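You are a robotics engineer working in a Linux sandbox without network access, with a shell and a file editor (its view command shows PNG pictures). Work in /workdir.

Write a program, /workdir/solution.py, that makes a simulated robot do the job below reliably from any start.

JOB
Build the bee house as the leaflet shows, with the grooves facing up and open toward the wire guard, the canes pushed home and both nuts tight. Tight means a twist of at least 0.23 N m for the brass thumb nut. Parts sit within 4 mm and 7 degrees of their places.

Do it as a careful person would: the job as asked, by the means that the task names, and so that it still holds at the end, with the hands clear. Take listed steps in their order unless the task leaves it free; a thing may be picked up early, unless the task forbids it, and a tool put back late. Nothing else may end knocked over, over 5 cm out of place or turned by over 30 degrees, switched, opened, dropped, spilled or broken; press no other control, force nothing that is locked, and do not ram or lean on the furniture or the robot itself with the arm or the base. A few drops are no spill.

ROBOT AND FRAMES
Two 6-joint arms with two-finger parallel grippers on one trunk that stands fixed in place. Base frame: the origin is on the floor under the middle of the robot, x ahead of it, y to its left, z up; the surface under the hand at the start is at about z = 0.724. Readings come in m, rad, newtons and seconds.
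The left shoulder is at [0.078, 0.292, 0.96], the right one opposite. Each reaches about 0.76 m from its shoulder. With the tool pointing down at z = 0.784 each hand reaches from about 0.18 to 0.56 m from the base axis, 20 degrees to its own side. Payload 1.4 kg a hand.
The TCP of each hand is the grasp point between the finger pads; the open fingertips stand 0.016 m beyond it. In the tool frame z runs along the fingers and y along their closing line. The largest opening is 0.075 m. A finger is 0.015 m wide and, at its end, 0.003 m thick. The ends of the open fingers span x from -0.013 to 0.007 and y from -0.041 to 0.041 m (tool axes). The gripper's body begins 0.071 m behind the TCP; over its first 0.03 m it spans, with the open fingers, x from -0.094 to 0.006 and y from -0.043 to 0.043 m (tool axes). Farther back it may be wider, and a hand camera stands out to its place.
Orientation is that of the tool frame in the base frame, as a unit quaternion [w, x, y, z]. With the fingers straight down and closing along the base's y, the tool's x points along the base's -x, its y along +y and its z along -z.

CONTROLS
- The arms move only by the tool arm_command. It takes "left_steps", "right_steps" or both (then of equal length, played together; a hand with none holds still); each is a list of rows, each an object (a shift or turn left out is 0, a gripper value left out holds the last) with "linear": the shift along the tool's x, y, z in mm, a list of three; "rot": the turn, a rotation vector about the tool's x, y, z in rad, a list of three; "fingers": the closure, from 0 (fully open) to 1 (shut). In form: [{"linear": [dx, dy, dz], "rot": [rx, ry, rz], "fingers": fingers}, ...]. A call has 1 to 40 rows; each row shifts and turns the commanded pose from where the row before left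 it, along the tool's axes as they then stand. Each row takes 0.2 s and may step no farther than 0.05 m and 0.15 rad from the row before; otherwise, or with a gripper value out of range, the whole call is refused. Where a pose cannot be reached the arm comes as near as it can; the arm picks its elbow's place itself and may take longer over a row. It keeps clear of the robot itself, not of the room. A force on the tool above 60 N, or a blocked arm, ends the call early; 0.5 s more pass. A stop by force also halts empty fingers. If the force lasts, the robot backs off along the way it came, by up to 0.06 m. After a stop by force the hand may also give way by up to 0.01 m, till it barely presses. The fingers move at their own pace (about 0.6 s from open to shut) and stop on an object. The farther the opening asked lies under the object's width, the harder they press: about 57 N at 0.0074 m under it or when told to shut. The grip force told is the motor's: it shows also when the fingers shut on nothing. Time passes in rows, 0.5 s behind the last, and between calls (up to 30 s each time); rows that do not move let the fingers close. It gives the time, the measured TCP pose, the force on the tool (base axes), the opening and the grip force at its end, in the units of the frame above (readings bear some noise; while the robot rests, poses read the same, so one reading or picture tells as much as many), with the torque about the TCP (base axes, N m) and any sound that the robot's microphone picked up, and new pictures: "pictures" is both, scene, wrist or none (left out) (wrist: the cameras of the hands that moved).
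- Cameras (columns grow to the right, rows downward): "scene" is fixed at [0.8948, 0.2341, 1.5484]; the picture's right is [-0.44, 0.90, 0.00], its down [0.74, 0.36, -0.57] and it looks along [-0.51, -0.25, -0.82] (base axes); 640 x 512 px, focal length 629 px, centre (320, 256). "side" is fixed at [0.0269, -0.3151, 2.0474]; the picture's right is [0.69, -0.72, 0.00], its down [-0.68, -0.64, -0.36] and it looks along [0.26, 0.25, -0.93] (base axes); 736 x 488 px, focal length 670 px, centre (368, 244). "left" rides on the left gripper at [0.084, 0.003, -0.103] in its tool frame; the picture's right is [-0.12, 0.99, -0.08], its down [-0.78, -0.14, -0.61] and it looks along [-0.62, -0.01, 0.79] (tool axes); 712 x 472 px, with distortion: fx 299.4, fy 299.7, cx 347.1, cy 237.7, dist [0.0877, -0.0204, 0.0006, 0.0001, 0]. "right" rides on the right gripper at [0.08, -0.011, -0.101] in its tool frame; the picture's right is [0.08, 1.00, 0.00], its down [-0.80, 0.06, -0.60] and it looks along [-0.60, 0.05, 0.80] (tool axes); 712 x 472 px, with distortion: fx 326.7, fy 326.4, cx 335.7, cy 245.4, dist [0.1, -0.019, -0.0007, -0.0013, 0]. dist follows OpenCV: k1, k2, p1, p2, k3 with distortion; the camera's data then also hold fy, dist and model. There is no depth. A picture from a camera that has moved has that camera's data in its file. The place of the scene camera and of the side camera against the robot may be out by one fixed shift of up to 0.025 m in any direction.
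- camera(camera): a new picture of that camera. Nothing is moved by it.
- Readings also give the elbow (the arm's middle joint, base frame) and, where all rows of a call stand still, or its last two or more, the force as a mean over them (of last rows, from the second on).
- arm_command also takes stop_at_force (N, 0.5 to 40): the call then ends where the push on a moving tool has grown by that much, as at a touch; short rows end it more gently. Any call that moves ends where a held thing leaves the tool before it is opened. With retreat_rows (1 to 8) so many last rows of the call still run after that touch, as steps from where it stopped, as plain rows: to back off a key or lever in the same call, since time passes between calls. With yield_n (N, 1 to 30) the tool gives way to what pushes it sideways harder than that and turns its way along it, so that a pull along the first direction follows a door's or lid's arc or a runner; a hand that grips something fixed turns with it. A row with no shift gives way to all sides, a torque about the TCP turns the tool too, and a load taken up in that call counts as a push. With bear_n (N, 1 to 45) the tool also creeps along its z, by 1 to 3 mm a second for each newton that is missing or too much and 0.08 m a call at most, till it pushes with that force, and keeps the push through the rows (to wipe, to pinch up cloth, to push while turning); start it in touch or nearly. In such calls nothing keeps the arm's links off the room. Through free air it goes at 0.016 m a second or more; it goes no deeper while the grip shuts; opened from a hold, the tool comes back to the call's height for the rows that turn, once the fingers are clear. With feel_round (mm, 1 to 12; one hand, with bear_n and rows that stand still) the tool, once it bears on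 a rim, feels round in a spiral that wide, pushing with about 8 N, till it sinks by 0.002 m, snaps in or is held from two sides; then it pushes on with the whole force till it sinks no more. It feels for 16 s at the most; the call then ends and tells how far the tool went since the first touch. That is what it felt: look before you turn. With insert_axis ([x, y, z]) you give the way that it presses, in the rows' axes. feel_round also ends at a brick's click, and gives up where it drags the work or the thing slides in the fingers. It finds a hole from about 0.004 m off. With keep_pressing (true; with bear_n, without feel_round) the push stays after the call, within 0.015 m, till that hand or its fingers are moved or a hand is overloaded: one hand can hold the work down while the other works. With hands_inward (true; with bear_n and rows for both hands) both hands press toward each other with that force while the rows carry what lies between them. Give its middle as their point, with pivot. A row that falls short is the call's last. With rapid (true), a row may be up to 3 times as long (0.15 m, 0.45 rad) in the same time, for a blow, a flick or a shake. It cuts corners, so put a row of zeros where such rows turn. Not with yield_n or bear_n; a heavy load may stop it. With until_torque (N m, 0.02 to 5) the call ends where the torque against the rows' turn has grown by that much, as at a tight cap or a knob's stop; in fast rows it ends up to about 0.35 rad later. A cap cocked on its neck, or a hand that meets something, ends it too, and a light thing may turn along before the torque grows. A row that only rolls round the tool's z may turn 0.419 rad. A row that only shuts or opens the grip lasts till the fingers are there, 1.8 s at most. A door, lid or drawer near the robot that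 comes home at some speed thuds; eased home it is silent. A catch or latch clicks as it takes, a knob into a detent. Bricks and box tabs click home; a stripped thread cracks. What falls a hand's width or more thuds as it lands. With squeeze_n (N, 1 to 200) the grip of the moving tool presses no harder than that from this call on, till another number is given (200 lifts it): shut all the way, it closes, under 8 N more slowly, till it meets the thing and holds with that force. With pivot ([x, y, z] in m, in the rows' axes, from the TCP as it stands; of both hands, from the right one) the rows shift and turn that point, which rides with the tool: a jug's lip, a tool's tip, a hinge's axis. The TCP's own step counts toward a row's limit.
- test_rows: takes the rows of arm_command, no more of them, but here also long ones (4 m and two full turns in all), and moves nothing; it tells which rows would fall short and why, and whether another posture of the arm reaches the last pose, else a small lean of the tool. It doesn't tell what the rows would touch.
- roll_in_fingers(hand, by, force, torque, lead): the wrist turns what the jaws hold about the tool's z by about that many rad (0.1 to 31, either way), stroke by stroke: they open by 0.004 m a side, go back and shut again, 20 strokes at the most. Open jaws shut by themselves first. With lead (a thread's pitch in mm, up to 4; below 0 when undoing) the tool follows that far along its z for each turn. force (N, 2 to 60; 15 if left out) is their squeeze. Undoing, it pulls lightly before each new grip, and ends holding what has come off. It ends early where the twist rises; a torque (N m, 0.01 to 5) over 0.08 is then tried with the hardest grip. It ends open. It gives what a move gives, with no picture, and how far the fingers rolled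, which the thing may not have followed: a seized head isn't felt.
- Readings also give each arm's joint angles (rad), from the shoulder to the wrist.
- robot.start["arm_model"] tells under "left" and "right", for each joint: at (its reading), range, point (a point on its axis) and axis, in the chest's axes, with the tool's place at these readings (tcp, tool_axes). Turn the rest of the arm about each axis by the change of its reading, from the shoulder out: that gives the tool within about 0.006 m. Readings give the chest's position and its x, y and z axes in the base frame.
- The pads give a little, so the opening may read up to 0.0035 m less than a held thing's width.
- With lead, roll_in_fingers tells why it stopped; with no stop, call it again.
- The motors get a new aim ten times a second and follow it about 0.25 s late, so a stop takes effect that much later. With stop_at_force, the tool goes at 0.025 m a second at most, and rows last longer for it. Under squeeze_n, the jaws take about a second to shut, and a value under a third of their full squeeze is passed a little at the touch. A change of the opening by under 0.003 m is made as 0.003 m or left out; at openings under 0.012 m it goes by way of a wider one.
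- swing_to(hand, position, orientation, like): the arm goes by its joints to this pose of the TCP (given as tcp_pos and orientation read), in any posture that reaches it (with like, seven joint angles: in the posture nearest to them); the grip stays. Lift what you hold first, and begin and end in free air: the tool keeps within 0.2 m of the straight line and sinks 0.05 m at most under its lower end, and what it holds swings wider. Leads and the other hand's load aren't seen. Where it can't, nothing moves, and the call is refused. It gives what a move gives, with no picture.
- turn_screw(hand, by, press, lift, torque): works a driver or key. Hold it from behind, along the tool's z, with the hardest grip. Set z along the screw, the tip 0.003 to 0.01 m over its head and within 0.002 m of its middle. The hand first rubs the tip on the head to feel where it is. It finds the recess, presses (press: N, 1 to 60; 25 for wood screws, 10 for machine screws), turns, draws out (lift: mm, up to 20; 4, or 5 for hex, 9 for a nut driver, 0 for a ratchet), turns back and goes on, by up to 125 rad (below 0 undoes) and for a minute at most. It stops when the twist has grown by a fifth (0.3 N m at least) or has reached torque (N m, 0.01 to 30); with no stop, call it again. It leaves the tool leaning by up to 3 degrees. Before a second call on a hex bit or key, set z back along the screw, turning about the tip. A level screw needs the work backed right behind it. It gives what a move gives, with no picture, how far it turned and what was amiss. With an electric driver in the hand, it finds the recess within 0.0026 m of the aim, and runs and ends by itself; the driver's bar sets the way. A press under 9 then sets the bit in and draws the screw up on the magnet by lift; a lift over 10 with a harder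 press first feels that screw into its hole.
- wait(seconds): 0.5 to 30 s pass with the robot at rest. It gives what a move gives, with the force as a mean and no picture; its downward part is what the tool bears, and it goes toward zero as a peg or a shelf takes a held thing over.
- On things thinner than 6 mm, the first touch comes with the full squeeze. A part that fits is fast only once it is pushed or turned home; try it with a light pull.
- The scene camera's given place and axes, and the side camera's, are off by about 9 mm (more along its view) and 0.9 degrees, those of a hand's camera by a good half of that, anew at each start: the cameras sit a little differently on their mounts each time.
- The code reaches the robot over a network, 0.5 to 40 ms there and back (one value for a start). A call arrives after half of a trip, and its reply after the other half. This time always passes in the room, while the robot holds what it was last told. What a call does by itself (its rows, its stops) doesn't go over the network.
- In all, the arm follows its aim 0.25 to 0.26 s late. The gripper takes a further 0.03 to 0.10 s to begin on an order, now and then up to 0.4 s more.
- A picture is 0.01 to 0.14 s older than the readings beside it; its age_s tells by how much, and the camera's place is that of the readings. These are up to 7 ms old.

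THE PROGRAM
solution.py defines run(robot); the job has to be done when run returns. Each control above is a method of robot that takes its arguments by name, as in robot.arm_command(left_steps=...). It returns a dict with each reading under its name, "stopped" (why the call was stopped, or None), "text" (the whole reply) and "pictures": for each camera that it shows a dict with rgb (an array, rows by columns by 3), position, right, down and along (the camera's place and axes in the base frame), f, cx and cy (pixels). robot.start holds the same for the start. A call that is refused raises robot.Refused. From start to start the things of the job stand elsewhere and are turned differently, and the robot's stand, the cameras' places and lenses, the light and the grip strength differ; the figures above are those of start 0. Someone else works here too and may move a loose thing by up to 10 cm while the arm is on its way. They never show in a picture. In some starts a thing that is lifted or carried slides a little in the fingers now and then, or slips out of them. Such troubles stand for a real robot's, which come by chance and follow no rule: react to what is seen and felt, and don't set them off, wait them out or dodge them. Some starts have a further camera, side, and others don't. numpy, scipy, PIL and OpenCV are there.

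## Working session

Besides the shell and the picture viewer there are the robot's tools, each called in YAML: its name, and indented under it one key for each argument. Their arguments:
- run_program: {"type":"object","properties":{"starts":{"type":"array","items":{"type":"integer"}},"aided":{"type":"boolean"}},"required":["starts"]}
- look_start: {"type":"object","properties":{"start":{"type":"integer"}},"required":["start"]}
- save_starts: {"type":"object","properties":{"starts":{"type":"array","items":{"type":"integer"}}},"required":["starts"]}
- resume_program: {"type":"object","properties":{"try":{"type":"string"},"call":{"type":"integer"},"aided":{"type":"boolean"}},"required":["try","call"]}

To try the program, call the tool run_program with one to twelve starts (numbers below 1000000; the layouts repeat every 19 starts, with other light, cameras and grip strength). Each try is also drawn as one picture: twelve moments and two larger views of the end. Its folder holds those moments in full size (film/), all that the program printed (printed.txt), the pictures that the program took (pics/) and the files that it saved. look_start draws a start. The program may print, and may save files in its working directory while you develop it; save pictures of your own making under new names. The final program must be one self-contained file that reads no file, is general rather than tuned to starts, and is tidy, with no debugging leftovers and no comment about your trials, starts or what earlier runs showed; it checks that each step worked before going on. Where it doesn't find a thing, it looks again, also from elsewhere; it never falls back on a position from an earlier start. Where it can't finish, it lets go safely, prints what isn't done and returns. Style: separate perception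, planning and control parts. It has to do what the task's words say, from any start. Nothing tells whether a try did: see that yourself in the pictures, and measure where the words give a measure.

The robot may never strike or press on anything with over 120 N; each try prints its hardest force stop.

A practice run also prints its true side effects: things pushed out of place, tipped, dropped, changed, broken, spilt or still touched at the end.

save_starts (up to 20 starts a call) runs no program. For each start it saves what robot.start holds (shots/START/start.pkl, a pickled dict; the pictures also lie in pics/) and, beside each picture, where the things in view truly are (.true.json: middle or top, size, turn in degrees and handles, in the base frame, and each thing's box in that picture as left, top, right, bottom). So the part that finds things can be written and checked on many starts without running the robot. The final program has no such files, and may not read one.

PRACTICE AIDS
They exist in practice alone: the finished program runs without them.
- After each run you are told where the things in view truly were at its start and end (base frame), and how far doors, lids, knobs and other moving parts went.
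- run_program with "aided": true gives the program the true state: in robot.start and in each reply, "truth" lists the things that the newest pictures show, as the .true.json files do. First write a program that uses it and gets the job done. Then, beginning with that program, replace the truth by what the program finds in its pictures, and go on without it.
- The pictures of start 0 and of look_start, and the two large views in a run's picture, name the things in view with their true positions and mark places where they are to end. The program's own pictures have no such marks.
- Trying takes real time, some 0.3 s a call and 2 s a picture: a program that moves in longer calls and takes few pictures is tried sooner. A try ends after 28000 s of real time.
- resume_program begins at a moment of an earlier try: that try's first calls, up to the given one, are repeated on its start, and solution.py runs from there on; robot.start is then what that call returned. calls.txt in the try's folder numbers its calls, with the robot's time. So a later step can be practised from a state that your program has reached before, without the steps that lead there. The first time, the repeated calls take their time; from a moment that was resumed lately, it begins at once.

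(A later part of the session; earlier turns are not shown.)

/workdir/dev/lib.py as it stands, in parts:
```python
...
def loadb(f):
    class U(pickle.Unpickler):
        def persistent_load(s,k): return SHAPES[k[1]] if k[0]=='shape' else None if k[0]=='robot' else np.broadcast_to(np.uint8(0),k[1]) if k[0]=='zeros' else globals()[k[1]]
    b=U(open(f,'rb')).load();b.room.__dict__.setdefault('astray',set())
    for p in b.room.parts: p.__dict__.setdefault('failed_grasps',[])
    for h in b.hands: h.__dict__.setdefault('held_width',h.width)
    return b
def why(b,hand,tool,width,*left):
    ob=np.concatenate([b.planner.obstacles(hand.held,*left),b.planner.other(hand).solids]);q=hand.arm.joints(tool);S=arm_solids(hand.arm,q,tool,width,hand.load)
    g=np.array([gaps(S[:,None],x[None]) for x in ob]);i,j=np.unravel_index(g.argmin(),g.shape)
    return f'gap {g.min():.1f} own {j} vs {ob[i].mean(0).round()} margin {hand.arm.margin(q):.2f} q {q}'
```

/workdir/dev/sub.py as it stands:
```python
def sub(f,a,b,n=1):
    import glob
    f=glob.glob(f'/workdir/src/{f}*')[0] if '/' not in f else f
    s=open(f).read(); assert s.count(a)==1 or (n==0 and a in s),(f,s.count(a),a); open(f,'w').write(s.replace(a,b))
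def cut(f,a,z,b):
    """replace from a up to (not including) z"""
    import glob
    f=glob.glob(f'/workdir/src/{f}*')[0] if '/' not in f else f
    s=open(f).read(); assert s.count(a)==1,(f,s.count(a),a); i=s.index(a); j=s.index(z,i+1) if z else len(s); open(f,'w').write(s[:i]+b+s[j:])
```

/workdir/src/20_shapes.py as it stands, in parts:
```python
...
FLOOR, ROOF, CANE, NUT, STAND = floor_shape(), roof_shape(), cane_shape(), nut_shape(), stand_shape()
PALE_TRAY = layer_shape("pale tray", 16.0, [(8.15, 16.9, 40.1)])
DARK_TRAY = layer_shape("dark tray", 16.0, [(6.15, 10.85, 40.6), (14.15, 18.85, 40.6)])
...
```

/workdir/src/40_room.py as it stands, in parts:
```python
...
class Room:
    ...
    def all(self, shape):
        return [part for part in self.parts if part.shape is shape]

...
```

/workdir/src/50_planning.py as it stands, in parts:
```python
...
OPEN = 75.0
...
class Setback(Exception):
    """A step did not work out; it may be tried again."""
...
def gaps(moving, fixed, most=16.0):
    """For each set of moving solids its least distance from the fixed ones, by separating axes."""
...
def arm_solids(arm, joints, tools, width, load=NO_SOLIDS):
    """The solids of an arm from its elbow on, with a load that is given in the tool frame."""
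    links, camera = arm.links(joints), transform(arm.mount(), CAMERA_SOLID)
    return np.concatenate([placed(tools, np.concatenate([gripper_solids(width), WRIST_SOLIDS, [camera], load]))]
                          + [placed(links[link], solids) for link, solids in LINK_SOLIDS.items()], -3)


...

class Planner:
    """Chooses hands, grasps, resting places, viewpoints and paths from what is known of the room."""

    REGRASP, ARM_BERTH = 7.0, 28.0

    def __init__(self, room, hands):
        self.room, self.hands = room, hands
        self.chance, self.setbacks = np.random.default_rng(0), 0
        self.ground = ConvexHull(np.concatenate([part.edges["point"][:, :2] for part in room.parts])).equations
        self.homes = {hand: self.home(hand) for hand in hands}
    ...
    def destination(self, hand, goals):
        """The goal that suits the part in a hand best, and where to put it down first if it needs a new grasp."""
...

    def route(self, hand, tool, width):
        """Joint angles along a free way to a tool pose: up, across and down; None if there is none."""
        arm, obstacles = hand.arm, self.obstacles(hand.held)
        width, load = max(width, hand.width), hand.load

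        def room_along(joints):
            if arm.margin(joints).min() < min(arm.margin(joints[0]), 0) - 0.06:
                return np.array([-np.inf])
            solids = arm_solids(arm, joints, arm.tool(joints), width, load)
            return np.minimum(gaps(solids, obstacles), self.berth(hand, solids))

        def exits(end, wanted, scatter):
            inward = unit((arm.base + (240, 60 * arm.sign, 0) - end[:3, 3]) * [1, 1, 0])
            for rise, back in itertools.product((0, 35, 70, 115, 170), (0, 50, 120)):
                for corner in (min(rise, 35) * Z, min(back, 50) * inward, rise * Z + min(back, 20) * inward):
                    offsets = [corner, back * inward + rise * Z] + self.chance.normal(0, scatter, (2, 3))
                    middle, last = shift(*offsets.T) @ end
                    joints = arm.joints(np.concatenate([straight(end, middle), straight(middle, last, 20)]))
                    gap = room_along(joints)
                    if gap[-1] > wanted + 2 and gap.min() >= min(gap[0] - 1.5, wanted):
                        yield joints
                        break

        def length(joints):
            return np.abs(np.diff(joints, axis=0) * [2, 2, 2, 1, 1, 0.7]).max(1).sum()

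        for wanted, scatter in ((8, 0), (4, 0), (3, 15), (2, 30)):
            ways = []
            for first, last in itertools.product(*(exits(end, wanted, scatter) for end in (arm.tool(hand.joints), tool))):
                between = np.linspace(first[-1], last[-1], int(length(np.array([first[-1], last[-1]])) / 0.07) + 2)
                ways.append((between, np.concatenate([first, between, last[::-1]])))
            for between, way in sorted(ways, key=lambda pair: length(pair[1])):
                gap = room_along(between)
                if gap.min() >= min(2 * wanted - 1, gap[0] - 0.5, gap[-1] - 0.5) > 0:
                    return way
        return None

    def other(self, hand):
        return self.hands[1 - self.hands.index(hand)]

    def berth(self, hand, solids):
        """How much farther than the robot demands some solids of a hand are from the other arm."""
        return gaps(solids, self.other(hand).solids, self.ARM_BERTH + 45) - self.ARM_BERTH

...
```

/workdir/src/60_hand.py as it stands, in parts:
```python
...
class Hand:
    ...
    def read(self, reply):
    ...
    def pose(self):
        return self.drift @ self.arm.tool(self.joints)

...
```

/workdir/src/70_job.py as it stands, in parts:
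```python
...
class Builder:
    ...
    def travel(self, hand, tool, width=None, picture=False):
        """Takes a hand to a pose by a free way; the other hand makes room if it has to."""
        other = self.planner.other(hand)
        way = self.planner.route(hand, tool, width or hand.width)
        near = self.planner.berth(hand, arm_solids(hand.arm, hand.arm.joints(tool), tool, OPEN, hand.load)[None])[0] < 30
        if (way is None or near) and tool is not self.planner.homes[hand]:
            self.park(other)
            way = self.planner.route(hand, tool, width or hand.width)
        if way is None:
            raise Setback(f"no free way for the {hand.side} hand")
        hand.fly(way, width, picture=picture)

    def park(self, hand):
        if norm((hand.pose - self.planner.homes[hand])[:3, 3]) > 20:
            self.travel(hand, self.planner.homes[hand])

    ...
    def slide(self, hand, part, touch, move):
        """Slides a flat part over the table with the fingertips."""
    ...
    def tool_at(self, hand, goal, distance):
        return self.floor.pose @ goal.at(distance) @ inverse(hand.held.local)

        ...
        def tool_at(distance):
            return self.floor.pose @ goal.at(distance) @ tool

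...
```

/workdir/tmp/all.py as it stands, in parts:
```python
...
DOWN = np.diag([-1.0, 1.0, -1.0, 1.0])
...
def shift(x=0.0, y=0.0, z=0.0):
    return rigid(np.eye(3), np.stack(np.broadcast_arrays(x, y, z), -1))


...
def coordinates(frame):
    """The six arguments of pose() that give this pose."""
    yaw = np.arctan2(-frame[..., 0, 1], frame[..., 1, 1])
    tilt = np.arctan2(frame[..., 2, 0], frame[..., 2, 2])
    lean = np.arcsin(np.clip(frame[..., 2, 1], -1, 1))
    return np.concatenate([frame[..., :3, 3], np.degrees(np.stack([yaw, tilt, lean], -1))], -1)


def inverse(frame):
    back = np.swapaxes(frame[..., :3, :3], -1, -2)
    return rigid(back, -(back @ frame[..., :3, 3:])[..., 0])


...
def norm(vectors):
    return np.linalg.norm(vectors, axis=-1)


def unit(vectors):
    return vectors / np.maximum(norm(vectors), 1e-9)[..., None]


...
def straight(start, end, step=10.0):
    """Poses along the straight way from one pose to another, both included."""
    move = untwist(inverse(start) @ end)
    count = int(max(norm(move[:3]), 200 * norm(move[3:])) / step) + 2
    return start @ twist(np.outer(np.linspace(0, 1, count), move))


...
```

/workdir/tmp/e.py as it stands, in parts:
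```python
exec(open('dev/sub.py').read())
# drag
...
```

```bash
cd /workdir; sed -n 215,260p src/20*; grep -n -A14 'def leaflet_stand\|def stand' src/20*; cat > tmp/f.py <<'E'
exec(open('dev/lib.py').read())
b=loadb('tmp/f11.pkl');h=b.hands[1];print(h.held and h.held.shape.name,coordinates(h.pose@DOWN),why(b,h,h.pose,h.width))
print(coordinates(b.room.all(STAND)[0].pose))
g=[s for s in b.steps if s][0];goal,spot=b.planner.destination(h,g);print(spot is None)
tool=shift(z=35)@spot@inverse(h.held.local) if spot is not None else b.tool_at(h,goal,goal.clear)
print(coordinates(tool@DOWN),why(b,h,tool,h.width))
for d in [(0,0,35),(0,0,70),(0,0,115),(0,50,0),(0,50,35),(0,120,35),(-30,50,35)]: print(d,why(b,h,shift(*d)@h.pose,h.width))
E
./py tmp/f.py
```

```text
    for y, half_length in zip(RACK_SLOTS, (49.5, 72.7, 49.5, 72.7, 49.5)):
        shape.box((-half_length, y - 3.85, 20), (half_length, y + 3.85, shape.level))
    return shape


def stand_shape():
    """A leaflet stand from behind, with its frame in the left end of its foot."""
    shape = Shape("leaflet stand", 3.0)
    shape.line((-95, 84, 3), (-95, -80, 3), Z, dark=-X)
    shape.line((-95, 84, 3), (85, 84, 3), Z, dark=Y)
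    shape.line((-80, 1, 3), (60, 1, 3), Z, weight=0.5)
    shape.bulk((-95, -337, 0), (95, 84, 3))
    board = corners((91, -337, 0), (97, 84, 310)) - 180 * np.outer(CORNERS[:, 2], X)
    gussets = corners((-85, -255, 0), (93, 3, 215)) + np.outer(CORNERS[:, 2] * (52 - 175 * CORNERS[:, 0]), X)
    shape.solids = np.concatenate([shape.solids, [board, gussets]])
    return shape


FLOOR, ROOF, CANE, NUT, STAND = floor_shape(), roof_shape(), cane_shape(), nut_shape(), stand_shape()
PALE_TRAY = layer_shape("pale tray", 16.0, [(8.15, 16.9, 40.1)])
DARK_TRAY = layer_shape("dark tray", 16.0, [(6.15, 10.85, 40.6), (14.15, 18.85, 40.6)])
BLOCK, BLOCK_ENDS = layer_shape("cane block", 24.0, hue=(-1.0, 0)), block_ends_shape()
SHORT_WALL, LONG_WALL = wall_shape("short wall", 49.6), wall_shape("long wall", 72.7)
GUARD = wall_shape("wire guard", 72.7, wired=True)
WALLS = SHORT_WALL, LONG_WALL, GUARD
WALL_RACK, LOADED_RACK = plate_shape("wall rack", 82, 68, 20), loaded_rack_shape()
CANE_RACK = plate_shape("cane rack", 30, 70, 1)


def gripper_solids(width):
    """The fingers and the body of the gripper in the tool frame."""
    sections = [(16, -8, 5.5, 3.5), (-13, -31, 7, 8.5), (-43, -66, 7, 21.5), (-57, -93, 7, 26.5), (-72, -94, 7, 26.5)]
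    rims = np.array([[(x, thickness * side, z) for x in (far, near) for side in (0, 1)]
                     for z, far, near, thickness in sections])
    finger = np.stack([rims[1:], rims[:-1]], 2).reshape(-1, 8, 3) + width / 2 * Y
    return np.concatenate([finger, finger * [1, -1, 1], [corners((-94, -44, -100), (7, 44, -70))]])


NO_SOLIDS = np.zeros((0, 8, 3))
WRIST_SOLIDS = np.array([corners((6, -16, -150), (85, 16, -106)), corners((-76, -30, -200), (6, 30, -100))])
CAMERA_SOLID = corners((-17, -14, -30), (17, 14, 2))
LINK_SOLIDS = {2: np.array([corners((0, -32, -5), (245, 32, 92))]),
               3: np.array([corners((-35, -46, -35), (105, 46, 40)), corners((32, -32, 35), (109, 32, 92))])}
CHEST_SOLID = corners((-100, -430, 792), (166, 430, 864))
SHOULDER_SOLIDS = np.array([corners((5, y - 55, 864), (120, y + 55, 1000)) for y in (300, -300)])

220:def stand_shape():
221-    """A leaflet stand from behind, with its frame in the left end of its foot."""
222-    shape = Shape("leaflet stand", 3.0)
223-    shape.line((-95, 84, 3), (-95, -80, 3), Z, dark=-X)
224-    shape.line((-95, 84, 3), (85, 84, 3), Z, dark=Y)
225-    shape.line((-80, 1, 3), (60, 1, 3), Z, weight=0.5)
226-    shape.bulk((-95, -337, 0), (95, 84, 3))
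227-    board = corners((91, -337, 0), (97, 84, 310)) - 180 * np.outer(CORNERS[:, 2], X)
228-    gussets = corners((-85, -255, 0), (93, 3, 215)) + np.outer(CORNERS[:, 2] * (52 - 175 * CORNERS[:, 0]), X)
229-    shape.solids = np.concatenate([shape.solids, [board, gussets]])
230-    return shape
231-
232-
233-FLOOR, ROOF, CANE, NUT, STAND = floor_shape(), roof_shape(), cane_shape(), nut_shape(), stand_shape()
234-PALE_TRAY = layer_shape("pale tray", 16.0, [(8.15, 16.9, 40.1)])
dark tray [ 345.44 -414.55  776.73    3.05   39.97    0.03] gap 8.0 own 15 vs [ 411. -680.  877.] margin 0.40 q [-0.52  0.25  2.66 -0.42  1.17 -0.55]
[ 410.91 -553.81  722.42   -1.96    0.     -0.01]
False
[ 273.28 -294.87  778.76  -79.43   37.85   -0.72] gap 16.0 own 0 vs [ 429. -110.  735.] margin 0.39 q [0.32 0.24 2.54 0.46 2.17 1.67]
(0, 0, 35) gap -8.6 own 15 vs [ 411. -680.  877.] margin 0.44 q [-0.52  0.09  2.62 -0.22  1.18 -0.55]
(0, 0, 70) gap -17.7 own 15 vs [ 411. -680.  877.] margin 0.50 q [-0.52 -0.04  2.55 -0.03  1.18 -0.55]
(0, 0, 115) gap 4.8 own 7 vs [ 411. -680.  877.] margin 0.61 q [-0.52 -0.16  2.44  0.2   1.18 -0.54]
(0, 50, 0) gap -23.0 own 12 vs [ 442. -367.  773.] margin 0.30 q [-0.33  0.2   2.75 -0.51  1.29 -0.38]
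(0, 50, 35) gap -23.0 own 12 vs [ 442. -367.  773.] margin 0.35 q [-0.33  0.01  2.71 -0.29  1.29 -0.38]
(0, 120, 35) gap -19.6 own 12 vs [ 445. -284.  773.] margin 0.29 q [-0.01 -0.03  2.76 -0.33  1.49 -0.13]
(-30, 50, 35) gap -20.1 own 11 vs [ 33.   0. 828.] margin 0.24 q [-0.37 -0.1   2.81 -0.26  1.26 -0.42]
```

```bash
cd /workdir; cp -r src /tmp/src_bak1; cat > tmp/ed.py <<'E'
exec(open('dev/sub.py').read())
cut('50','    def route(self','    def other(self','''    def route(self, hand, tool, width):
        """Joint angles along a free way to a tool pose: up, across and down; None if there is none."""
        arm, obstacles = hand.arm, self.obstacles(hand.held)
        width, load, levers = max(width, hand.width), hand.load, np.array([2, 2, 2, 1, 1, 0.7])

        def room_along(joints):
            solids, margin = arm_solids(arm, joints, arm.tool(joints), width, load), arm.margin(joints)
            gap = np.minimum(gaps(solids, obstacles), self.berth(hand, solids))
            return np.where(margin < min(margin[0], 0) - 0.06, -99, gap)

        def straight_exits(end, wanted):
            inward = unit((arm.base + (240, 60 * arm.sign, 0) - end[:3, 3]) * [1, 1, 0])
            for rise, back in itertools.product((0, 35, 70, 115, 170), (0, 50, 120)):
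                for corner in (min(rise, 35) * Z, min(back, 50) * inward, rise * Z + min(back, 20) * inward):
                    middle, last = shift(*corner) @ end, shift(*back * inward + rise * Z) @ end
                    joints = arm.joints(np.concatenate([straight(end, middle), straight(middle, last, 20)]))
                    gap = room_along(joints)
                    if gap[-1] > wanted + 2 and gap.min() >= min(gap[0] - 1.5, wanted):
                        yield joints
                        break

        def winding_exits(end, wanted):
            for x, y, z, yaw in self.chance.uniform((230, 50, 900, -70), (400, 330, 1030, 70), (4, 4)):
                joints, aim = arm.joints(end)[None], arm.joints(pose(x, -arm.sign * y, z, yaw) @ DOWN)
                while len(joints) < 50 and norm((aim - joints[-1]) * levers) > 0.5:
                    steps = joints[-1] + np.r_[np.zeros((1, 6)), 0.07 * unit(self.chance.normal(size=(80, 6))) / levers]
                    gap = room_along(steps)
                    best = np.argmin(norm((aim - steps) * levers) + np.exp(-gap / wanted) * 2)
                    joints = np.r_[joints, [steps[best]]]
                    if len(joints) % 7 == 0 and gap[best] > wanted + 2:
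                        yield joints

        def length(joints):
            return np.abs(np.diff(joints, axis=0) * levers).max(1).sum()

        for wanted, kinds in ((8, [straight_exits]), (4, [straight_exits]), (3, [straight_exits, winding_exits])):
            exits = [[joints for kind in kinds for joints in kind(end, wanted)] for end in (arm.tool(hand.joints), tool)]
            ways = []
            for first, last in itertools.product(*exits):
                between = np.linspace(first[-1], last[-1], int(length(np.array([first[-1], last[-1]])) / 0.07) + 2)
                ways.append((between, np.concatenate([first, between, last[::-1]])))
            for between, way in sorted(ways, key=lambda pair: length(pair[1])):
                gap = room_along(between)
                if gap.min() >= min(2 * wanted - 1, gap[0] - 0.5, gap[-1] - 0.5) > 0:
                    return way
        return None

''')
E
python3 tmp/ed.py; cat >> tmp/f.py <<'E'
for i in range(4):
    t=time.time();w=b.planner.route(h,tool,h.width)
    if w is None: print(None,time.time()-t);continue
    g=gaps(arm_solids(h.arm,w,h.arm.tool(w),h.width,h.load),b.planner.obstacles(h.held));print(len(w),round(time.time()-t,1),g.round())
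print(np.array([coordinates(t@DOWN) for t in h.arm.tool(w[::4])]).round())
E
./py tmp/f.py | tail -n +12
```

```text
54 5.2 [ 8.  7. 10. 11. 11. 10. 10. 10. 11. 10. 10. 12. 13. 16. 15. 14. 16. 15. 15. 15. 13. 15. 16. 14. 15. 16. 15. 16. 16. 14. 11. 12.  8.  6.  7. 16. 16. 16. 16. 16. 16. 16. 16. 16. 16. 16. 16. 16. 16.
 16. 16. 16. 16. 16.]
71 9.3 [ 8. 10. 11. 11.  9.  8. 10. 10. 10. 10. 10. 10.  9. 14. 15. 16. 16. 14. 13. 15. 15. 16. 14. 14. 15. 16. 16. 14. 13. 16. 16. 16. 14. 16. 16. 16. 16. 16. 16. 16. 16. 16. 16. 16. 16. 16. 16. 16. 16.
 16. 16. 16. 16. 16. 16. 16. 16. 16. 16. 16. 16. 16. 16. 16. 16. 16. 16. 16. 16. 16. 16.]
54 6.3 [ 8.  8.  9.  9. 10. 10. 10. 10.  9. 10. 11. 11. 10. 10.  9.  9.  9.  9. 12. 13. 11. 15. 16. 16. 16. 16. 16. 16. 16. 13. 12.  9.  6.  5.  8. 11. 10. 11. 12. 14. 16. 16. 16. 16. 16. 16. 16. 16. 16.
 16. 16. 16. 16. 16.]
89 7.4 [ 8.  9.  9.  9. 10. 10. 10. 10. 10. 10. 10. 10. 10. 11. 10. 10. 11. 11. 10. 11. 13. 15. 14. 13. 14. 16. 14. 16. 16. 16. 16. 16. 16. 16. 16. 15. 14. 15. 16. 16. 16. 16. 16. 16. 14. 13. 16. 14. 16.
 16. 16. 15. 14. 14. 14. 15. 16. 16. 16. 16. 16. 16. 16. 16. 16. 16. 16. 16. 16. 16. 16. 16. 16. 16. 16. 16. 16. 16. 16. 16. 16. 16. 16. 16. 16. 16. 16. 16. 16.]
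[[ 345. -415.  777.    3.   40.    0.]
 [ 347. -407.  773.    2.   39.   -1.]
 [ 347. -407.  773.    2.   39.   -1.]
 [ 347. -407.  773.    2.   39.   -1.]
 [ 347. -412.  773.    1.   39.   -5.]
 [ 360. -408.  779.    1.   39.  -10.]
 [ 354. -412.  778.   -0.   33.  -10.]
 [ 353. -411.  790.    3.   29.  -15.]
 [ 354. -408.  804.    3.   26.  -17.]
 [ 363. -405.  826.    4.   25.  -22.]
 [ 370. -404.  853.    3.   25.  -26.]
 [ 366. -395.  869.    5.   21.  -24.]
 [ 380. -381.  890.   11.   19.  -26.]
 [ 356. -340.  889.    4.   16.  -19.]
 [ 318. -292.  898.   -7.   10.  -14.]
 [ 276. -254.  919.  -19.    3.  -14.]
 [ 279. -247.  902.  -26.    8.  -14.]
 [ 284. -240.  875.  -39.   11.  -11.]
 [ 287. -263.  860.  -47.   19.  -12.]
 [ 282. -269.  833.  -56.   23.  -11.]
 [ 274. -284.  813.  -63.   29.  -11.]
 [ 279. -284.  791.  -70.   33.   -6.]
 [ 273. -295.  779.  -79.   38.   -1.]]
```

```bash
cd /workdir; cat > tmp/ed.py <<'E'
exec(open('dev/sub.py').read())
sub('50','''                    best = np.argmin(norm((aim - steps) * levers) + np.exp(-gap / wanted) * 2)
''','''                    best = np.argmin(norm((aim - steps) * levers) + 2 * np.exp(-gap / 3) + (gap < min(gap[0], wanted)))
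''')
cut('70','''        other = self.planner.other(hand)
        way = self.planner.route(hand, tool, width or hand.width)''','''        if way is None:
            raise Setback(f"no free way''','''        near = self.planner.berth(hand, arm_solids(hand.arm, hand.arm.joints(tool), tool, OPEN, hand.load)[None])[0] < 30
        way = None if near else self.planner.route(hand, tool, width or hand.width)
        if way is None:
            if tool is not self.planner.homes[hand]:
                self.park(self.planner.other(hand))
            way = self.planner.route(hand, tool, width or hand.width)
''')
E
python3 tmp/ed.py; ./dry 11 15 16 30 34 35
```

```text
11 OK 373 105s DTr PTl(9) PTr DTr PTr(10) PTr PTr(25) slide PTr(11) PTr DTl(inf) slide DTl(inf) slide DTr(23) slide DTr(13) DTr CBrx2 stroke @408,-98,-4 Clx4 stroke @404,-78,-10 SWrx3 WGr LWr Rl(7) Rr Nl Nl(8) Nr nr30
15 OK 346 137s DTr PTl PTr DTl(9) DTr PTr(20) slide PTr DTl(inf) slide !!no free way for the right hand DTl(inf) slide DTr(10) DTr CBl CBr(8) CBr stroke @416,-115,-9 Clx4 stroke @357,-121,-10 SWrx3 WGr LWr Rr Nl(7) Nr Nl nr31
16 OK 346 109s PTl DTl(9) DTr PTl DTl(11) PTr(10) slide PTr DTl(inf) slide DTr CBl(9) CBr CBl(10) CBl @416,-87,3 Clx4 stroke @379,-69,-4 SWrx3 WGr LWr Rr(9) slide Rr(7) Nl Nl(7) Nr nr31
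30 OK 350 94s DTr PTl(9) PTr DTr PTr(9) PTr PTr(24) slide PTr(11) PTr DTl(inf) slide DTr(14) DTr CBrx2 stroke @421,-97,-3 Clx4 stroke @378,-81,-2 SWrx3 WGr LWr Rl(6) Nl Nl(8) Nr nr31
34 OK 393 236s DTr PTl PTr DTl(9) DTr PTr(20) slide PTr DTl(inf) slide !!no free way for the right hand DTl(inf) slide !!no free way for the right hand DTl(inf) slide !!no free way for the right hand DTl(inf) slide !!no free way for the right hand DTl(inf) sli
35 OK 353 90s PTl DTl(10) DTr PTl DTl(10) PTr(10) slide PTr DTl(inf) slide DTr(9) DTr CBl(9) CBr CBl(9) CBr @422,-85,2 Clx4 stroke @381,-77,-2 SWrx3 WGr LWr Rr(9) slide Rr(6) Nl Nl(7) Nr nr31
```

```bash
cd /workdir; cat > tmp/d1.py <<'E'
__name__='x'
exec(open('dev/dry.py').read())
s=15;b=loadb(f'tmp/b{s}.pkl');OUT=[]
P=b.planner;b.planner.ground=Planner(b.room,b.hands).ground
dt=min(b.room.all(DARK_TRAY),key=lambda p:p.middle[1]);print(coordinates(dt.pose),coordinates(b.room.all(STAND)[0].pose))
b.room.parts=[p for p in b.room.parts if p is dt or p.shape not in (PALE_TRAY,DARK_TRAY)]
for i in range(3):
    c,h,touch,move=P.slide(dt);tool=shift(z=30)@dt.pose@touch
    print(round(c,1),h.side,coordinates(tool@DOWN),move[:2,3],why(b,h,tool,0),'|',why(b,h,tool,75))
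    for w in (75,0): h.width=w;print('  ',w,P.route(h,tool,0) is not None)
E
./py tmp/d1.py
```

```text
[ 196.13 -496.02  727.24  -37.76   -0.03    0.11] [ 374.56 -556.61  727.17   -7.12    0.04    0.02]
4.0 right [ 196.12 -496.03  789.31 -105.     -0.      0.  ] [ 66.16 129.55] gap 16.0 own 0 vs [ 474. -127.  740.] margin 0.71 q [-1.09  0.28  2.34  0.49  1.54  0.75] | gap 16.0 own 0 vs [ 474. -127.  740.] margin 0.71 q [-1.09  0.28  2.34  0.49  1.54  0.75]
   75 False
   0 True
4.1 right [ 196.12 -500.18  789.77  -90.    -15.      0.  ] [ 39.18 161.17] gap 11.8 own 13 vs [ 363. -683.  882.] margin 0.76 q [-1.13  0.52  2.07  0.77  1.43  0.44] | gap 11.8 own 13 vs [ 363. -683.  882.] margin 0.76 q [-1.13  0.52  2.07  0.77  1.43  0.44]
   75 False
   0 False
4.0 right [ 196.12 -500.18  789.77  -90.    -15.      0.  ] [ 42.66 153.57] gap 11.8 own 13 vs [ 363. -683.  882.] margin 0.76 q [-1.13  0.52  2.07  0.77  1.43  0.44] | gap 11.8 own 13 vs [ 363. -683.  882.] margin 0.76 q [-1.13  0.52  2.07  0.77  1.43  0.44]
   75 False
   0 True
```

```bash
cd /workdir; cat > tmp/ed.py <<'E'
exec(open('dev/sub.py').read())
cut('50','    def route(self','    def other(self','''    def route(self, hand, tool, width):
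        return Router(self, hand, max(width, hand.width)).way(hand.arm.tool(hand.joints), tool)

''')
sub('50','''class Planner:
''','''class Router:
    """Finds free ways, as joint angles, for one hand with its load."""

    LEVERS = np.array([2, 2, 2, 1, 1, 0.7])

    def __init__(self, planner, hand, width):
        self.planner, self.hand, self.arm, self.width = planner, hand, hand.arm, width
        self.obstacles = planner.obstacles(hand.held)

    def room_along(self, joints):
        solids = arm_solids(self.arm, joints, self.arm.tool(joints), self.width, self.hand.load)
        gap, margin = np.minimum(gaps(solids, self.obstacles), self.planner.berth(self.hand, solids)), self.arm.margin(joints)
        return np.where(margin < min(margin[0], 0) - 0.06, -99, gap)

    def length(self, joints):
        return np.abs(np.diff(joints, axis=0) * self.LEVERS).max(1).sum()

    def straight_exits(self, end, point, wanted):
        """Ways from a tool pose upward and toward a point."""
        inward = unit((point - end[:3, 3]) * [1, 1, 0])
        for rise, back in itertools.product((0, 35, 70, 115, 170), (0, 50, 120)):
            for corner in (min(rise, 35) * Z, min(back, 50) * inward, rise * Z + min(back, 20) * inward):
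                middle, last = shift(*corner) @ end, shift(*back * inward + rise * Z) @ end
                joints = self.arm.joints(np.concatenate([straight(end, middle), straight(middle, last, 20)]))
                gap = self.room_along(joints)
                if gap[-1] > wanted + 2 and gap.min() >= min(gap[0] - 1.5, wanted):
                    yield joints
                    break

    def winding_exits(self, end, aim):
        """Ways from a tool pose that wind between the obstacles toward a posture."""
        joints = self.arm.joints(end)[None]
        while len(joints) < 60 and self.length([joints[-1], aim]) > 0.4:
            steps = joints[-1] + np.r_[np.zeros((1, 6)), 0.07 * unit(self.planner.chance.normal(size=(60, 6))) / self.LEVERS]
            gap = self.room_along(steps)
            best = np.argmin(norm((aim - steps) * self.LEVERS) + 2 * np.exp(-gap / 3) + (gap < min(gap[0], 3)))
            joints = np.r_[joints, [steps[best]]]
            if len(joints) % 7 == 0 and gap[best] > 5:
                yield joints

    def joined(self, firsts, lasts, wanted):
        """The shortest free way out along one exit, across, and in along another."""
        ways = []
        for first, last in itertools.product(firsts, lasts):
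            between = np.linspace(first[-1], last[-1], int(self.length([first[-1], last[-1]]) / 0.07) + 2)
            ways.append((between, np.concatenate([first, between, last[::-1]])))
        for between, way in sorted(ways, key=lambda pair: self.length(pair[1])):
            gap = self.room_along(between)
            if gap.min() >= min(2 * wanted - 1, gap[0] - 0.5, gap[-1] - 0.5) > 0:
                return way
        return None

    def way(self, *ends):
        """A way from one tool pose to another, if need be through some pose in the open; None if there is none."""
        front = self.arm.base + (240, 60 * self.arm.sign, 0)
        for wanted in (8, 4):
            if (way := self.joined(*(self.straight_exits(end, front, wanted) for end in ends), wanted)) is not None:
                return way
        for x, y, z, yaw in self.planner.chance.uniform((200, 50, 880, -80), (400, 330, 1030, 80), (8, 4)):
            via = pose(x, -self.arm.sign * y, z, yaw) @ DOWN
            aim = self.arm.joints(via)
            out, back = (self.joined([*self.straight_exits(end, via[:3, 3], 3), *self.winding_exits(end, aim)], [aim[None]], 3)
                         for end in ends)
            if out is not None and back is not None:
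                return np.r_[out, back[::-1]]
        return None


class Planner:
''')
E
python3 tmp/ed.py; time ./py tmp/d1.py; ./py tmp/f.py | tail -n +12 | cut -c1-120 | head -8
```

```text
[ 196.13 -496.02  727.24  -37.76   -0.03    0.11] [ 374.56 -556.61  727.17   -7.12    0.04    0.02]
4.0 right [ 196.12 -496.03  789.31 -105.     -0.      0.  ] [ 66.16 129.55] gap 16.0 own 0 vs [ 474. -127.  740.] margin 0.71 q [-1.09  0.28  2.34  0.49  1.54  0.75] | gap 16.0 own 0 vs [ 474. -127.  740.] margin 0.71 q [-1.09  0.28  2.34  0.49  1.54  0.75]
   75 True
   0 True
4.3 right [ 196.12 -500.18  789.77  -90.    -15.      0.  ] [ 47.79 156.68] gap 11.8 own 13 vs [ 363. -683.  882.] margin 0.76 q [-1.13  0.52  2.07  0.77  1.43  0.44] | gap 11.8 own 13 vs [ 363. -683.  882.] margin 0.76 q [-1.13  0.52  2.07  0.77  1.43  0.44]
   75 True
   0 True
4.1 right [ 196.12 -500.18  789.77  -90.    -15.      0.  ] [ 35.44 156.78] gap 11.8 own 13 vs [ 363. -683.  882.] margin 0.76 q [-1.13  0.52  2.07  0.77  1.43  0.44] | gap 11.8 own 13 vs [ 363. -683.  882.] margin 0.76 q [-1.13  0.52  2.07  0.77  1.43  0.44]
   75 True
   0 True
92 2.4 [ 8. 10.  9.  9. 10. 11. 11. 11. 11. 10. 12. 10. 15. 16. 13. 16. 14. 14. 14. 14. 14. 14. 14. 15. 14. 15. 12. 15. 
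 16. 16. 16. 16. 16. 16. 16. 16. 16. 16. 16. 16. 16. 16. 16. 16. 16. 16. 16. 16. 16. 16. 16. 16. 16. 16. 16. 16. 16. 16.
105 6.6 [ 8.  8. 10. 10. 10. 10. 10. 10.  9.  9.  9. 10. 10. 10.  9.  9.  9.  9.  9.  9. 10. 12. 15. 16. 16. 16. 16. 16.
 16. 16. 16. 16. 16. 16. 16. 16. 16. 16. 16. 16. 16. 16. 16. 16. 16. 16. 16. 16. 16. 16. 16. 16. 16. 16. 16. 16. 14. 14.
 13. 14. 16. 16. 16. 16. 16.]
92 3.7 [ 8. 10. 10. 10.  9. 11. 11. 11. 11. 10. 10. 10. 10.  9.  9. 10.  9. 10.  9. 11. 12. 13.  9. 10. 12. 11. 14. 12. 
 16. 15. 15. 15. 16. 16. 16. 16. 16. 16. 16. 16. 16. 16. 16. 16. 16. 16. 14. 11. 13. 16. 16. 16. 16. 16. 16. 16. 16. 16.
93 2.4 [ 8.  9. 11. 13. 13. 13. 10. 13. 13. 11. 10. 10. 11. 13. 14. 14. 12. 13. 11. 12. 14. 12. 14. 14. 16. 16. 13. 16. 
real	0m27.968s
user	0m27.860s
sys	0m0.271s
```

```bash
cd /workdir; ./dry 0 15 | cut -c1-200; ./mk full
```

```text
0 OK 337 53s DTr PTr PTr(7) DTl(8) DTr PTr(10) PTr DTl(inf) slide DTr(7) CBr CBr(8) CBr stroke @432,-37,0 Clx4 stroke @380,-30,-3 SWrx3 WGr LWr Rl(8) Rl Nlx2 nr31 nl30 nr31
15 OK 354 95s DTr PTl PTr DTl(9) DTr PTr(20) slide PTr DTl(inf) slide DTr(10) DTr CBl CBl(8) CBr stroke @407,-119,-6 Clx4 stroke @368,-123,-2 SWrx3 WGr LWr Rr Nl(9) Nr Nl(7) Nr nr31
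2405 solution.py
```

run_program:
  starts: [81,84,87,91]

```text
start 81: the program ran to its end; ended at 1549 s after 550 calls; force stops 0; side effects: none; picture: runs/051_start81/film.png
truly, at the start (base frame, m): bee house floor middle [0.431, -0.012, 0.778], turned 13.0 degrees; pale nest tray middle [0.282, -0.048, 0.723], turned 114.0 degrees; pale nest tray middle [0.241, -0.338, 0.723], turned 0.0 degrees; pale nest tray middle [0.225, 0.132, 0.723], turned -87.0 degrees; dark nest tray middle [0.229, 0.346, 0.723], turned -41.0 degrees; dark nest tray middle [0.261, -0.166, 0.723], turned 89.0 degrees; dark nest tray middle [0.384, -0.275, 0.723], turned -83.0 degrees; cane block middle [0.265, 0.062, 0.727], turned -95.0 degrees; cane block middle [0.228, 0.206, 0.727], turned -71.0 degrees; bamboo cane middle [0.414, 0.436, 0.727], turned -86.0 degrees; bamboo cane middle [0.416, 0.406, 0.727], turned -86.0 degrees; bamboo cane middle [0.425, 0.372, 0.727], turned -86.0 degrees; bamboo cane middle [0.421, 0.34, 0.727], turned -86.0 degrees; short wall middle [0.449, -0.112, 0.766], turned 4.0 degrees; long wall middle [0.451, -0.14, 0.766], turned 4.0 degrees; short wall middle [0.453, -0.168, 0.766], turned 4.0 degrees
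truly, at the end (base frame, m): bee house floor middle [0.381, -0.005, 0.778], turned -96.0 degrees; pale nest tray middle [0.388, 0.03, 0.765], turned -96.0 degrees; pale nest tray middle [0.388, 0.03, 0.749], turned -96.0 degrees; pale nest tray middle [0.388, 0.029, 0.781], turned -97.0 degrees; dark nest tray middle [0.38, -0.039, 0.781], turned -97.0 degrees; dark nest tray middle [0.381, -0.039, 0.749], turned -96.0 degrees; dark nest tray middle [0.38, -0.039, 0.765], turned -96.0 degrees; cane block middle [0.389, 0.029, 0.801], turned -97.0 degrees; cane block middle [0.381, -0.039, 0.801], turned -96.0 degrees; bamboo cane middle [0.376, -0.026, 0.8], turned -95.0 degrees; bamboo cane middle [0.374, -0.051, 0.8], turned -96.0 degrees; bamboo cane middle [0.384, 0.042, 0.8], turned -97.0 degrees; short wall middle [0.385, -0.005, 0.772], turned -6.0 degrees; long wall middle [0.442, -0.011, 0.772], turned 84.0 degrees; short wall middle [0.392, 0.063, 0.772], turned -6.0 degrees; wire guard middle [0.321, 0.002, 0.772], turned 84.0 degrees
The bee house is built and both nuts are tight.
real 3382 in calls 3214 calls 551

start 84: the program ran to its end; ended at 1430 s after 509 calls; force stops 0; side effects: none; picture: runs/051_start84/film.png
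truly, at the start (base frame, m): bee house floor middle [0.52, -0.135, 0.79], turned -90.0 degrees; pale nest tray middle [0.402, 0.123, 0.735], turned 85.0 degrees; pale nest tray middle [0.294, -0.341, 0.735], turned 90.0 degrees; pale nest tray middle [0.247, -0.445, 0.735], turned 137.0 degrees; dark nest tray middle [0.31, -0.068, 0.735], turned -178.0 degrees; dark nest tray middle [0.402, -0.052, 0.735], turned -175.0 degrees; dark nest tray middle [0.303, -0.245, 0.735], turned 94.0 degrees; cane block middle [0.343, 0.048, 0.739], turned -96.0 degrees; cane block middle [0.479, 0.25, 0.739], turned 140.0 degrees; bamboo cane middle [0.603, 0.284, 0.739], turned -100.0 degrees; bamboo cane middle [0.599, 0.253, 0.739], turned -100.0 degrees; bamboo cane middle [0.591, 0.221, 0.739], turned -100.0 degrees; bamboo cane middle [0.586, 0.189, 0.739], turned -100.0 degrees; short wall middle [0.502, -0.256, 0.778], turned -10.0 degrees; long wall middle [0.497, -0.284, 0.778], turned -10.0 degrees; short wall middle [0.493, -0.312, 0.778], turned -10.0 degrees
truly, at the end (base frame, m): bee house floor middle [0.363, -0.012, 0.79], turned -90.0 degrees; pale nest tray middle [0.367, 0.022, 0.777], turned -90.0 degrees; pale nest tray middle [0.366, 0.023, 0.793], turned -90.0 degrees; pale nest tray middle [0.367, 0.023, 0.761], turned -90.0 degrees; dark nest tray middle [0.366, -0.046, 0.761], turned -90.0 degrees; dark nest tray middle [0.367, -0.046, 0.793], turned -89.0 degrees; dark nest tray middle [0.366, -0.047, 0.777], turned -90.0 degrees; cane block middle [0.367, 0.023, 0.813], turned -90.0 degrees; cane block middle [0.367, -0.046, 0.813], turned -90.0 degrees; bamboo cane middle [0.361, -0.058, 0.813], turned -90.0 degrees; bamboo cane middle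 [0.361, -0.034, 0.813], turned -90.0 degrees; bamboo cane middle [0.361, 0.011, 0.812], turned -91.0 degrees; bamboo cane middle [0.361, 0.036, 0.813], turned -90.0 degrees; short wall middle [0.367, -0.012, 0.784], turned 0.0 degrees; long wall middle [0.425, -0.012, 0.784], turned 90.0 degrees; short wall middle [0.367, 0.057, 0.784], turned 0.0 degrees
The bee house is built and both nuts are tight.
real 3259 in calls 3103 calls 510

start 87: the program ran to its end; ended at 1714 s after 559 calls; force stops 0; side effects: none; picture: runs/051_start87/film.png
truly, at the start (base frame, m): bee house floor middle [0.438, -0.113, 0.782], turned -92.0 degrees; pale nest tray middle [0.35, 0.197, 0.727], turned 114.0 degrees; pale nest tray middle [0.247, -0.257, 0.727], turned -109.0 degrees; pale nest tray middle [0.243, -0.392, 0.727], turned -65.0 degrees; dark nest tray middle [0.262, 0.112, 0.727], turned -90.0 degrees; dark nest tray middle [0.482, -0.415, 0.727], turned 93.0 degrees; dark nest tray middle [0.289, -0.151, 0.727], turned -131.0 degrees; cane block middle [0.257, -0.038, 0.731], turned -116.0 degrees; cane block middle [0.315, 0.042, 0.731], turned 109.0 degrees; bamboo cane middle [0.48, 0.291, 0.73], turned -92.0 degrees; bamboo cane middle [0.479, 0.261, 0.73], turned -92.0 degrees; bamboo cane middle [0.478, 0.227, 0.73], turned -92.0 degrees; bamboo cane middle [0.477, 0.196, 0.73], turned -92.0 degrees; short wall middle [0.456, -0.257, 0.77], turned -2.0 degrees; long wall middle [0.455, -0.285, 0.77], turned -2.0 degrees; short wall middle [0.454, -0.313, 0.77], turned -2.0 degrees
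truly, at the end (base frame, m): bee house floor middle [0.39, -0.108, 0.782], turned -105.0 degrees; pale nest tray middle [0.402, -0.075, 0.753], turned -105.0 degrees; pale nest tray middle [0.402, -0.075, 0.785], turned -105.0 degrees; pale nest tray middle [0.402, -0.075, 0.769], turned -105.0 degrees; dark nest tray middle [0.384, -0.142, 0.769], turned -105.0 degrees; dark nest tray middle [0.384, -0.142, 0.785], turned -103.0 degrees; dark nest tray middle [0.385, -0.141, 0.753], turned -104.0 degrees; cane block middle [0.384, -0.142, 0.805], turned -103.0 degrees; cane block middle [0.403, -0.075, 0.805], turned -104.0 degrees; bamboo cane middle [0.376, -0.152, 0.804], turned -104.0 degrees; bamboo cane middle [0.394, -0.086, 0.804], turned -104.0 degrees; bamboo cane middle [0.4, -0.062, 0.804], turned -104.0 degrees; short wall middle [0.376, -0.175, 0.776], turned -15.0 degrees; long wall middle [0.45, -0.123, 0.776], turned 75.0 degrees; short wall middle [0.411, -0.042, 0.776], turned -15.0 degrees; wire guard middle [0.332, -0.092, 0.775], turned 75.0 degrees
The bee house is built and both nuts are tight.
real 3335 in calls 3001 calls 560

start 91: the program ran to its end; ended at 1580 s after 556 calls; force stops 0; side effects: none; picture: runs/051_start91/film.png
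truly, at the start (base frame, m): bee house floor middle [0.473, -0.116, 0.787], turned -90.0 degrees; pale nest tray middle [0.265, -0.339, 0.732], turned -49.0 degrees; pale nest tray middle [0.22, -0.144, 0.732], turned 132.0 degrees; pale nest tray middle [0.305, 0.065, 0.732], turned -79.0 degrees; dark nest tray middle [0.273, 0.322, 0.732], turned -72.0 degrees; dark nest tray middle [0.202, -0.492, 0.732], turned -127.0 degrees; dark nest tray middle [0.32, -0.208, 0.732], turned 8.0 degrees; cane block middle [0.299, 0.191, 0.736], turned -163.0 degrees; cane block middle [0.259, -0.007, 0.736], turned -89.0 degrees; bamboo cane middle [0.5, 0.293, 0.736], turned -96.0 degrees; bamboo cane middle [0.506, 0.261, 0.736], turned -95.0 degrees; bamboo cane middle [0.482, 0.232, 0.736], turned -96.0 degrees; bamboo cane middle [0.49, 0.197, 0.736], turned -96.0 degrees; short wall middle [0.438, -0.253, 0.775], turned -6.0 degrees; long wall middle [0.435, -0.281, 0.775], turned -6.0 degrees; short wall middle [0.432, -0.309, 0.775], turned -6.0 degrees
truly, at the end (base frame, m): bee house floor middle [0.369, -0.115, 0.787], turned -99.0 degrees; pale nest tray middle [0.378, -0.081, 0.79], turned -100.0 degrees; pale nest tray middle [0.378, -0.082, 0.774], turned -99.0 degrees; pale nest tray middle [0.378, -0.082, 0.758], turned -99.0 degrees; dark nest tray middle [0.367, -0.149, 0.774], turned -99.0 degrees; dark nest tray middle [0.366, -0.15, 0.79], turned -98.0 degrees; dark nest tray middle [0.367, -0.149, 0.758], turned -99.0 degrees; cane block middle [0.378, -0.081, 0.81], turned -100.0 degrees; cane block middle [0.366, -0.15, 0.81], turned -98.0 degrees; bamboo cane middle [0.37, -0.092, 0.81], turned -100.0 degrees; bamboo cane middle [0.356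, -0.161, 0.81], turned -97.0 degrees; bamboo cane middle [0.36, -0.136, 0.81], turned -97.0 degrees; bamboo cane middle [0.374, -0.068, 0.81], turned -100.0 degrees; short wall middle [0.361, -0.184, 0.781], turned -9.0 degrees; long wall middle [0.429, -0.125, 0.781], turned 81.0 degrees; short wall middle [0.383, -0.048, 0.781], turned -9.0 degrees
The bee house is built and both nuts are tight.
real 3554 in calls 3289 calls 557
```

```bash
cd /workdir; ./sm 051; ls runs/051_start81 | grep -v -E '^(o|k)[0-9]|^state' ; ls runs/051_start81/film; cat runs/051_start81/printed.txt | head
```

```text
051_start81 | 8:PTr f2 f1 | 24:DTr f1 f1 | 36:PTr f2 f1 | 52:DTr f1 f1 | 64:DTl(10) | 72:DTl f1 f1 | 85:PTl(10) | 93:PTl f1 f1 | 107:CBr(6) f1 f1 | 120:CBl(9) 
   !!122 the bores of the cane block are not to be seen | 122:CBl(10) 
   !!124 the bores of the cane block are not to be seen | 124:CBl(10) | 133:CBl 
   !!138 the left hand was held up | 140:CBl f1 f1 | 160:drag | 171:Cl f1 P | 185:Cl f1 P | 198:Cl f1 P | 212:Cl f1 P | 227:drag | 236:SWr f1 | 248:SWr f1 | 259:SWr f1 | 270:WGr f1 | 281:LWr(6) f1 | 292:Rl(7) | 300:Rl f18 | 378:Nl f1 | 392:Nl f1 462:N10=0.36 536:N14=0.48 546:N1=0.42
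051_start84 | 8:PTr f1 f1 | 20:DTr(8) | 28:DTr f1 f1 | 40:PTl(9) | 49:PTr f1 f1 | 62:DTr(8) | 70:DTr f1 f1 | 82:PTr(9) | 90:PTr f1 f1 | 102:DTr(9) | 110:DTr f2 f1 | 126:CBl(8) 
   !!128 the bores of the cane block are not to be seen | 128:CBl(8) 
   !!130 the bores of the cane block are not to be seen | 130:CBl(8) | 139:CBr f1 f1 | 152:CBl(8) 
   !!154 the bores of the cane block are not to be seen | 154:CBr f1 f1 | 167:drag | 177:Cl f1 P | 192:Cl f1 P | 207:Cl f1 P | 222:Cl f1 P | 237:drag | 251:SWr f1 | 262:SWr f1 | 273:SWr f1 | 284:WGr f1 | 295:LWr(6) f1 P | 309:Rr(11) | 317:Rr f3 | 339:Nl f1 | 354:Nl f1 426:N10=0.47 484:N9=0.05 495:N1=0.41 505:N1=0.38
051_start87 | 11:DTr 
   !!16 the dark tray has been moved | 16:DTr 
   !!20 the right hand was held up | 22:DTr f1 f1 | 34:PTl(8) | 43:PTr f1 f1 | 56:PTr(9) | 64:PTr f1 f1 | 76:DTr(16) slide 
   !!86 the dark tray has been moved 
   !!101 the dark tray has been moved | 101:DTr(10) | 110:DTr f2 f1 | 126:PTr(22) slide | 131:PTr(14) | 139:PTr f1 f1 | 151:DTl(inf) slide | 156:DTr(14) | 164:DTr f1 f1 | 177:CBr 
   !!179 the bores of the cane block are not to be seen | 179:CBl(9) f2 f1 | 196:CBl(8) | 204:CBr f1 f1 | 217:Cl f1 P | 232:Cl f1 P | 247:Cl f1 P | 262:Cl f1 P | 277:drag | 285:SWr f1 | 296:SWr f1 | 307:SWr f1 | 318:WGr f1 P | 332:LWr(5) f1 | 343:Rl(7) | 351:Rr f1 | 366:Nl(7) | 375:Nr f1 | 390:Nl(9) 
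   !!391 the left hand was held up | 391:Nl(9) f3 470:N9=-0.03 480:N1=0.36 537:N9=0.06 547:N1=0.41 555:N1=0.37
051_start91 | 8:PTr f1 f1 | 20:DTr f2 f1 | 36:PTl f1 f1 | 49:DTl(9) | 57:DTr f1 f1 | 70:PTr(19) slide | 75:PTr f1 f1 | 87:DTl(inf) slide 
   !!88 the right hand was held up | 88:DTl(inf) slide | 93:DTr(19) slide | 99:DTr(5) f1 f1 | 111:CBl f3 f1 | 131:CBl(8) 
   !!133 the bores of the cane block are not to be seen | 133:CBl(8) | 141:CBr f1 f1 | 154:drag | 164:Cl f1 P | 179:Cl f1 P | 194:Cl f1 P | 209:Cl 
   !!214 the grasp of the cane failed | 214:Cl(7) 
   !!219 the grasp of the cane failed | 219:Cl(9) f1 P | 234:drag | 244:drag | 255:SWr f1 | 266:SWr f1 | 277:SWr f1 | 288:WGr f1 P | 302:LWr(5) f1 | 313:Rr 
   !!333 no floor is to be seen f1 | 345:Nl(7) | 354:Nr 
   !!359 the right hand was held up | 361:Nr f1 | 376:Nl(7) | 384:Nr f1 455:N9=0.16 470:N1=0.27 475:N1=0.41 532:N9=0.02 539:N1=0.37 552:N1=0.50
calls.txt
film
film.png
pics
printed.txt
rec.pkl
solution.py
trace.txt
00_0s.png
01_65s.png
02_122s.png
03_177s.png
04_248s.png
05_350s.png
06_565s.png
07_779s.png
08_959s.png
09_1131s.png
10_1396s.png
11_1549s.png
The bee house is built and both nuts are tight.
real 3382 in calls 3214 calls 551
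```

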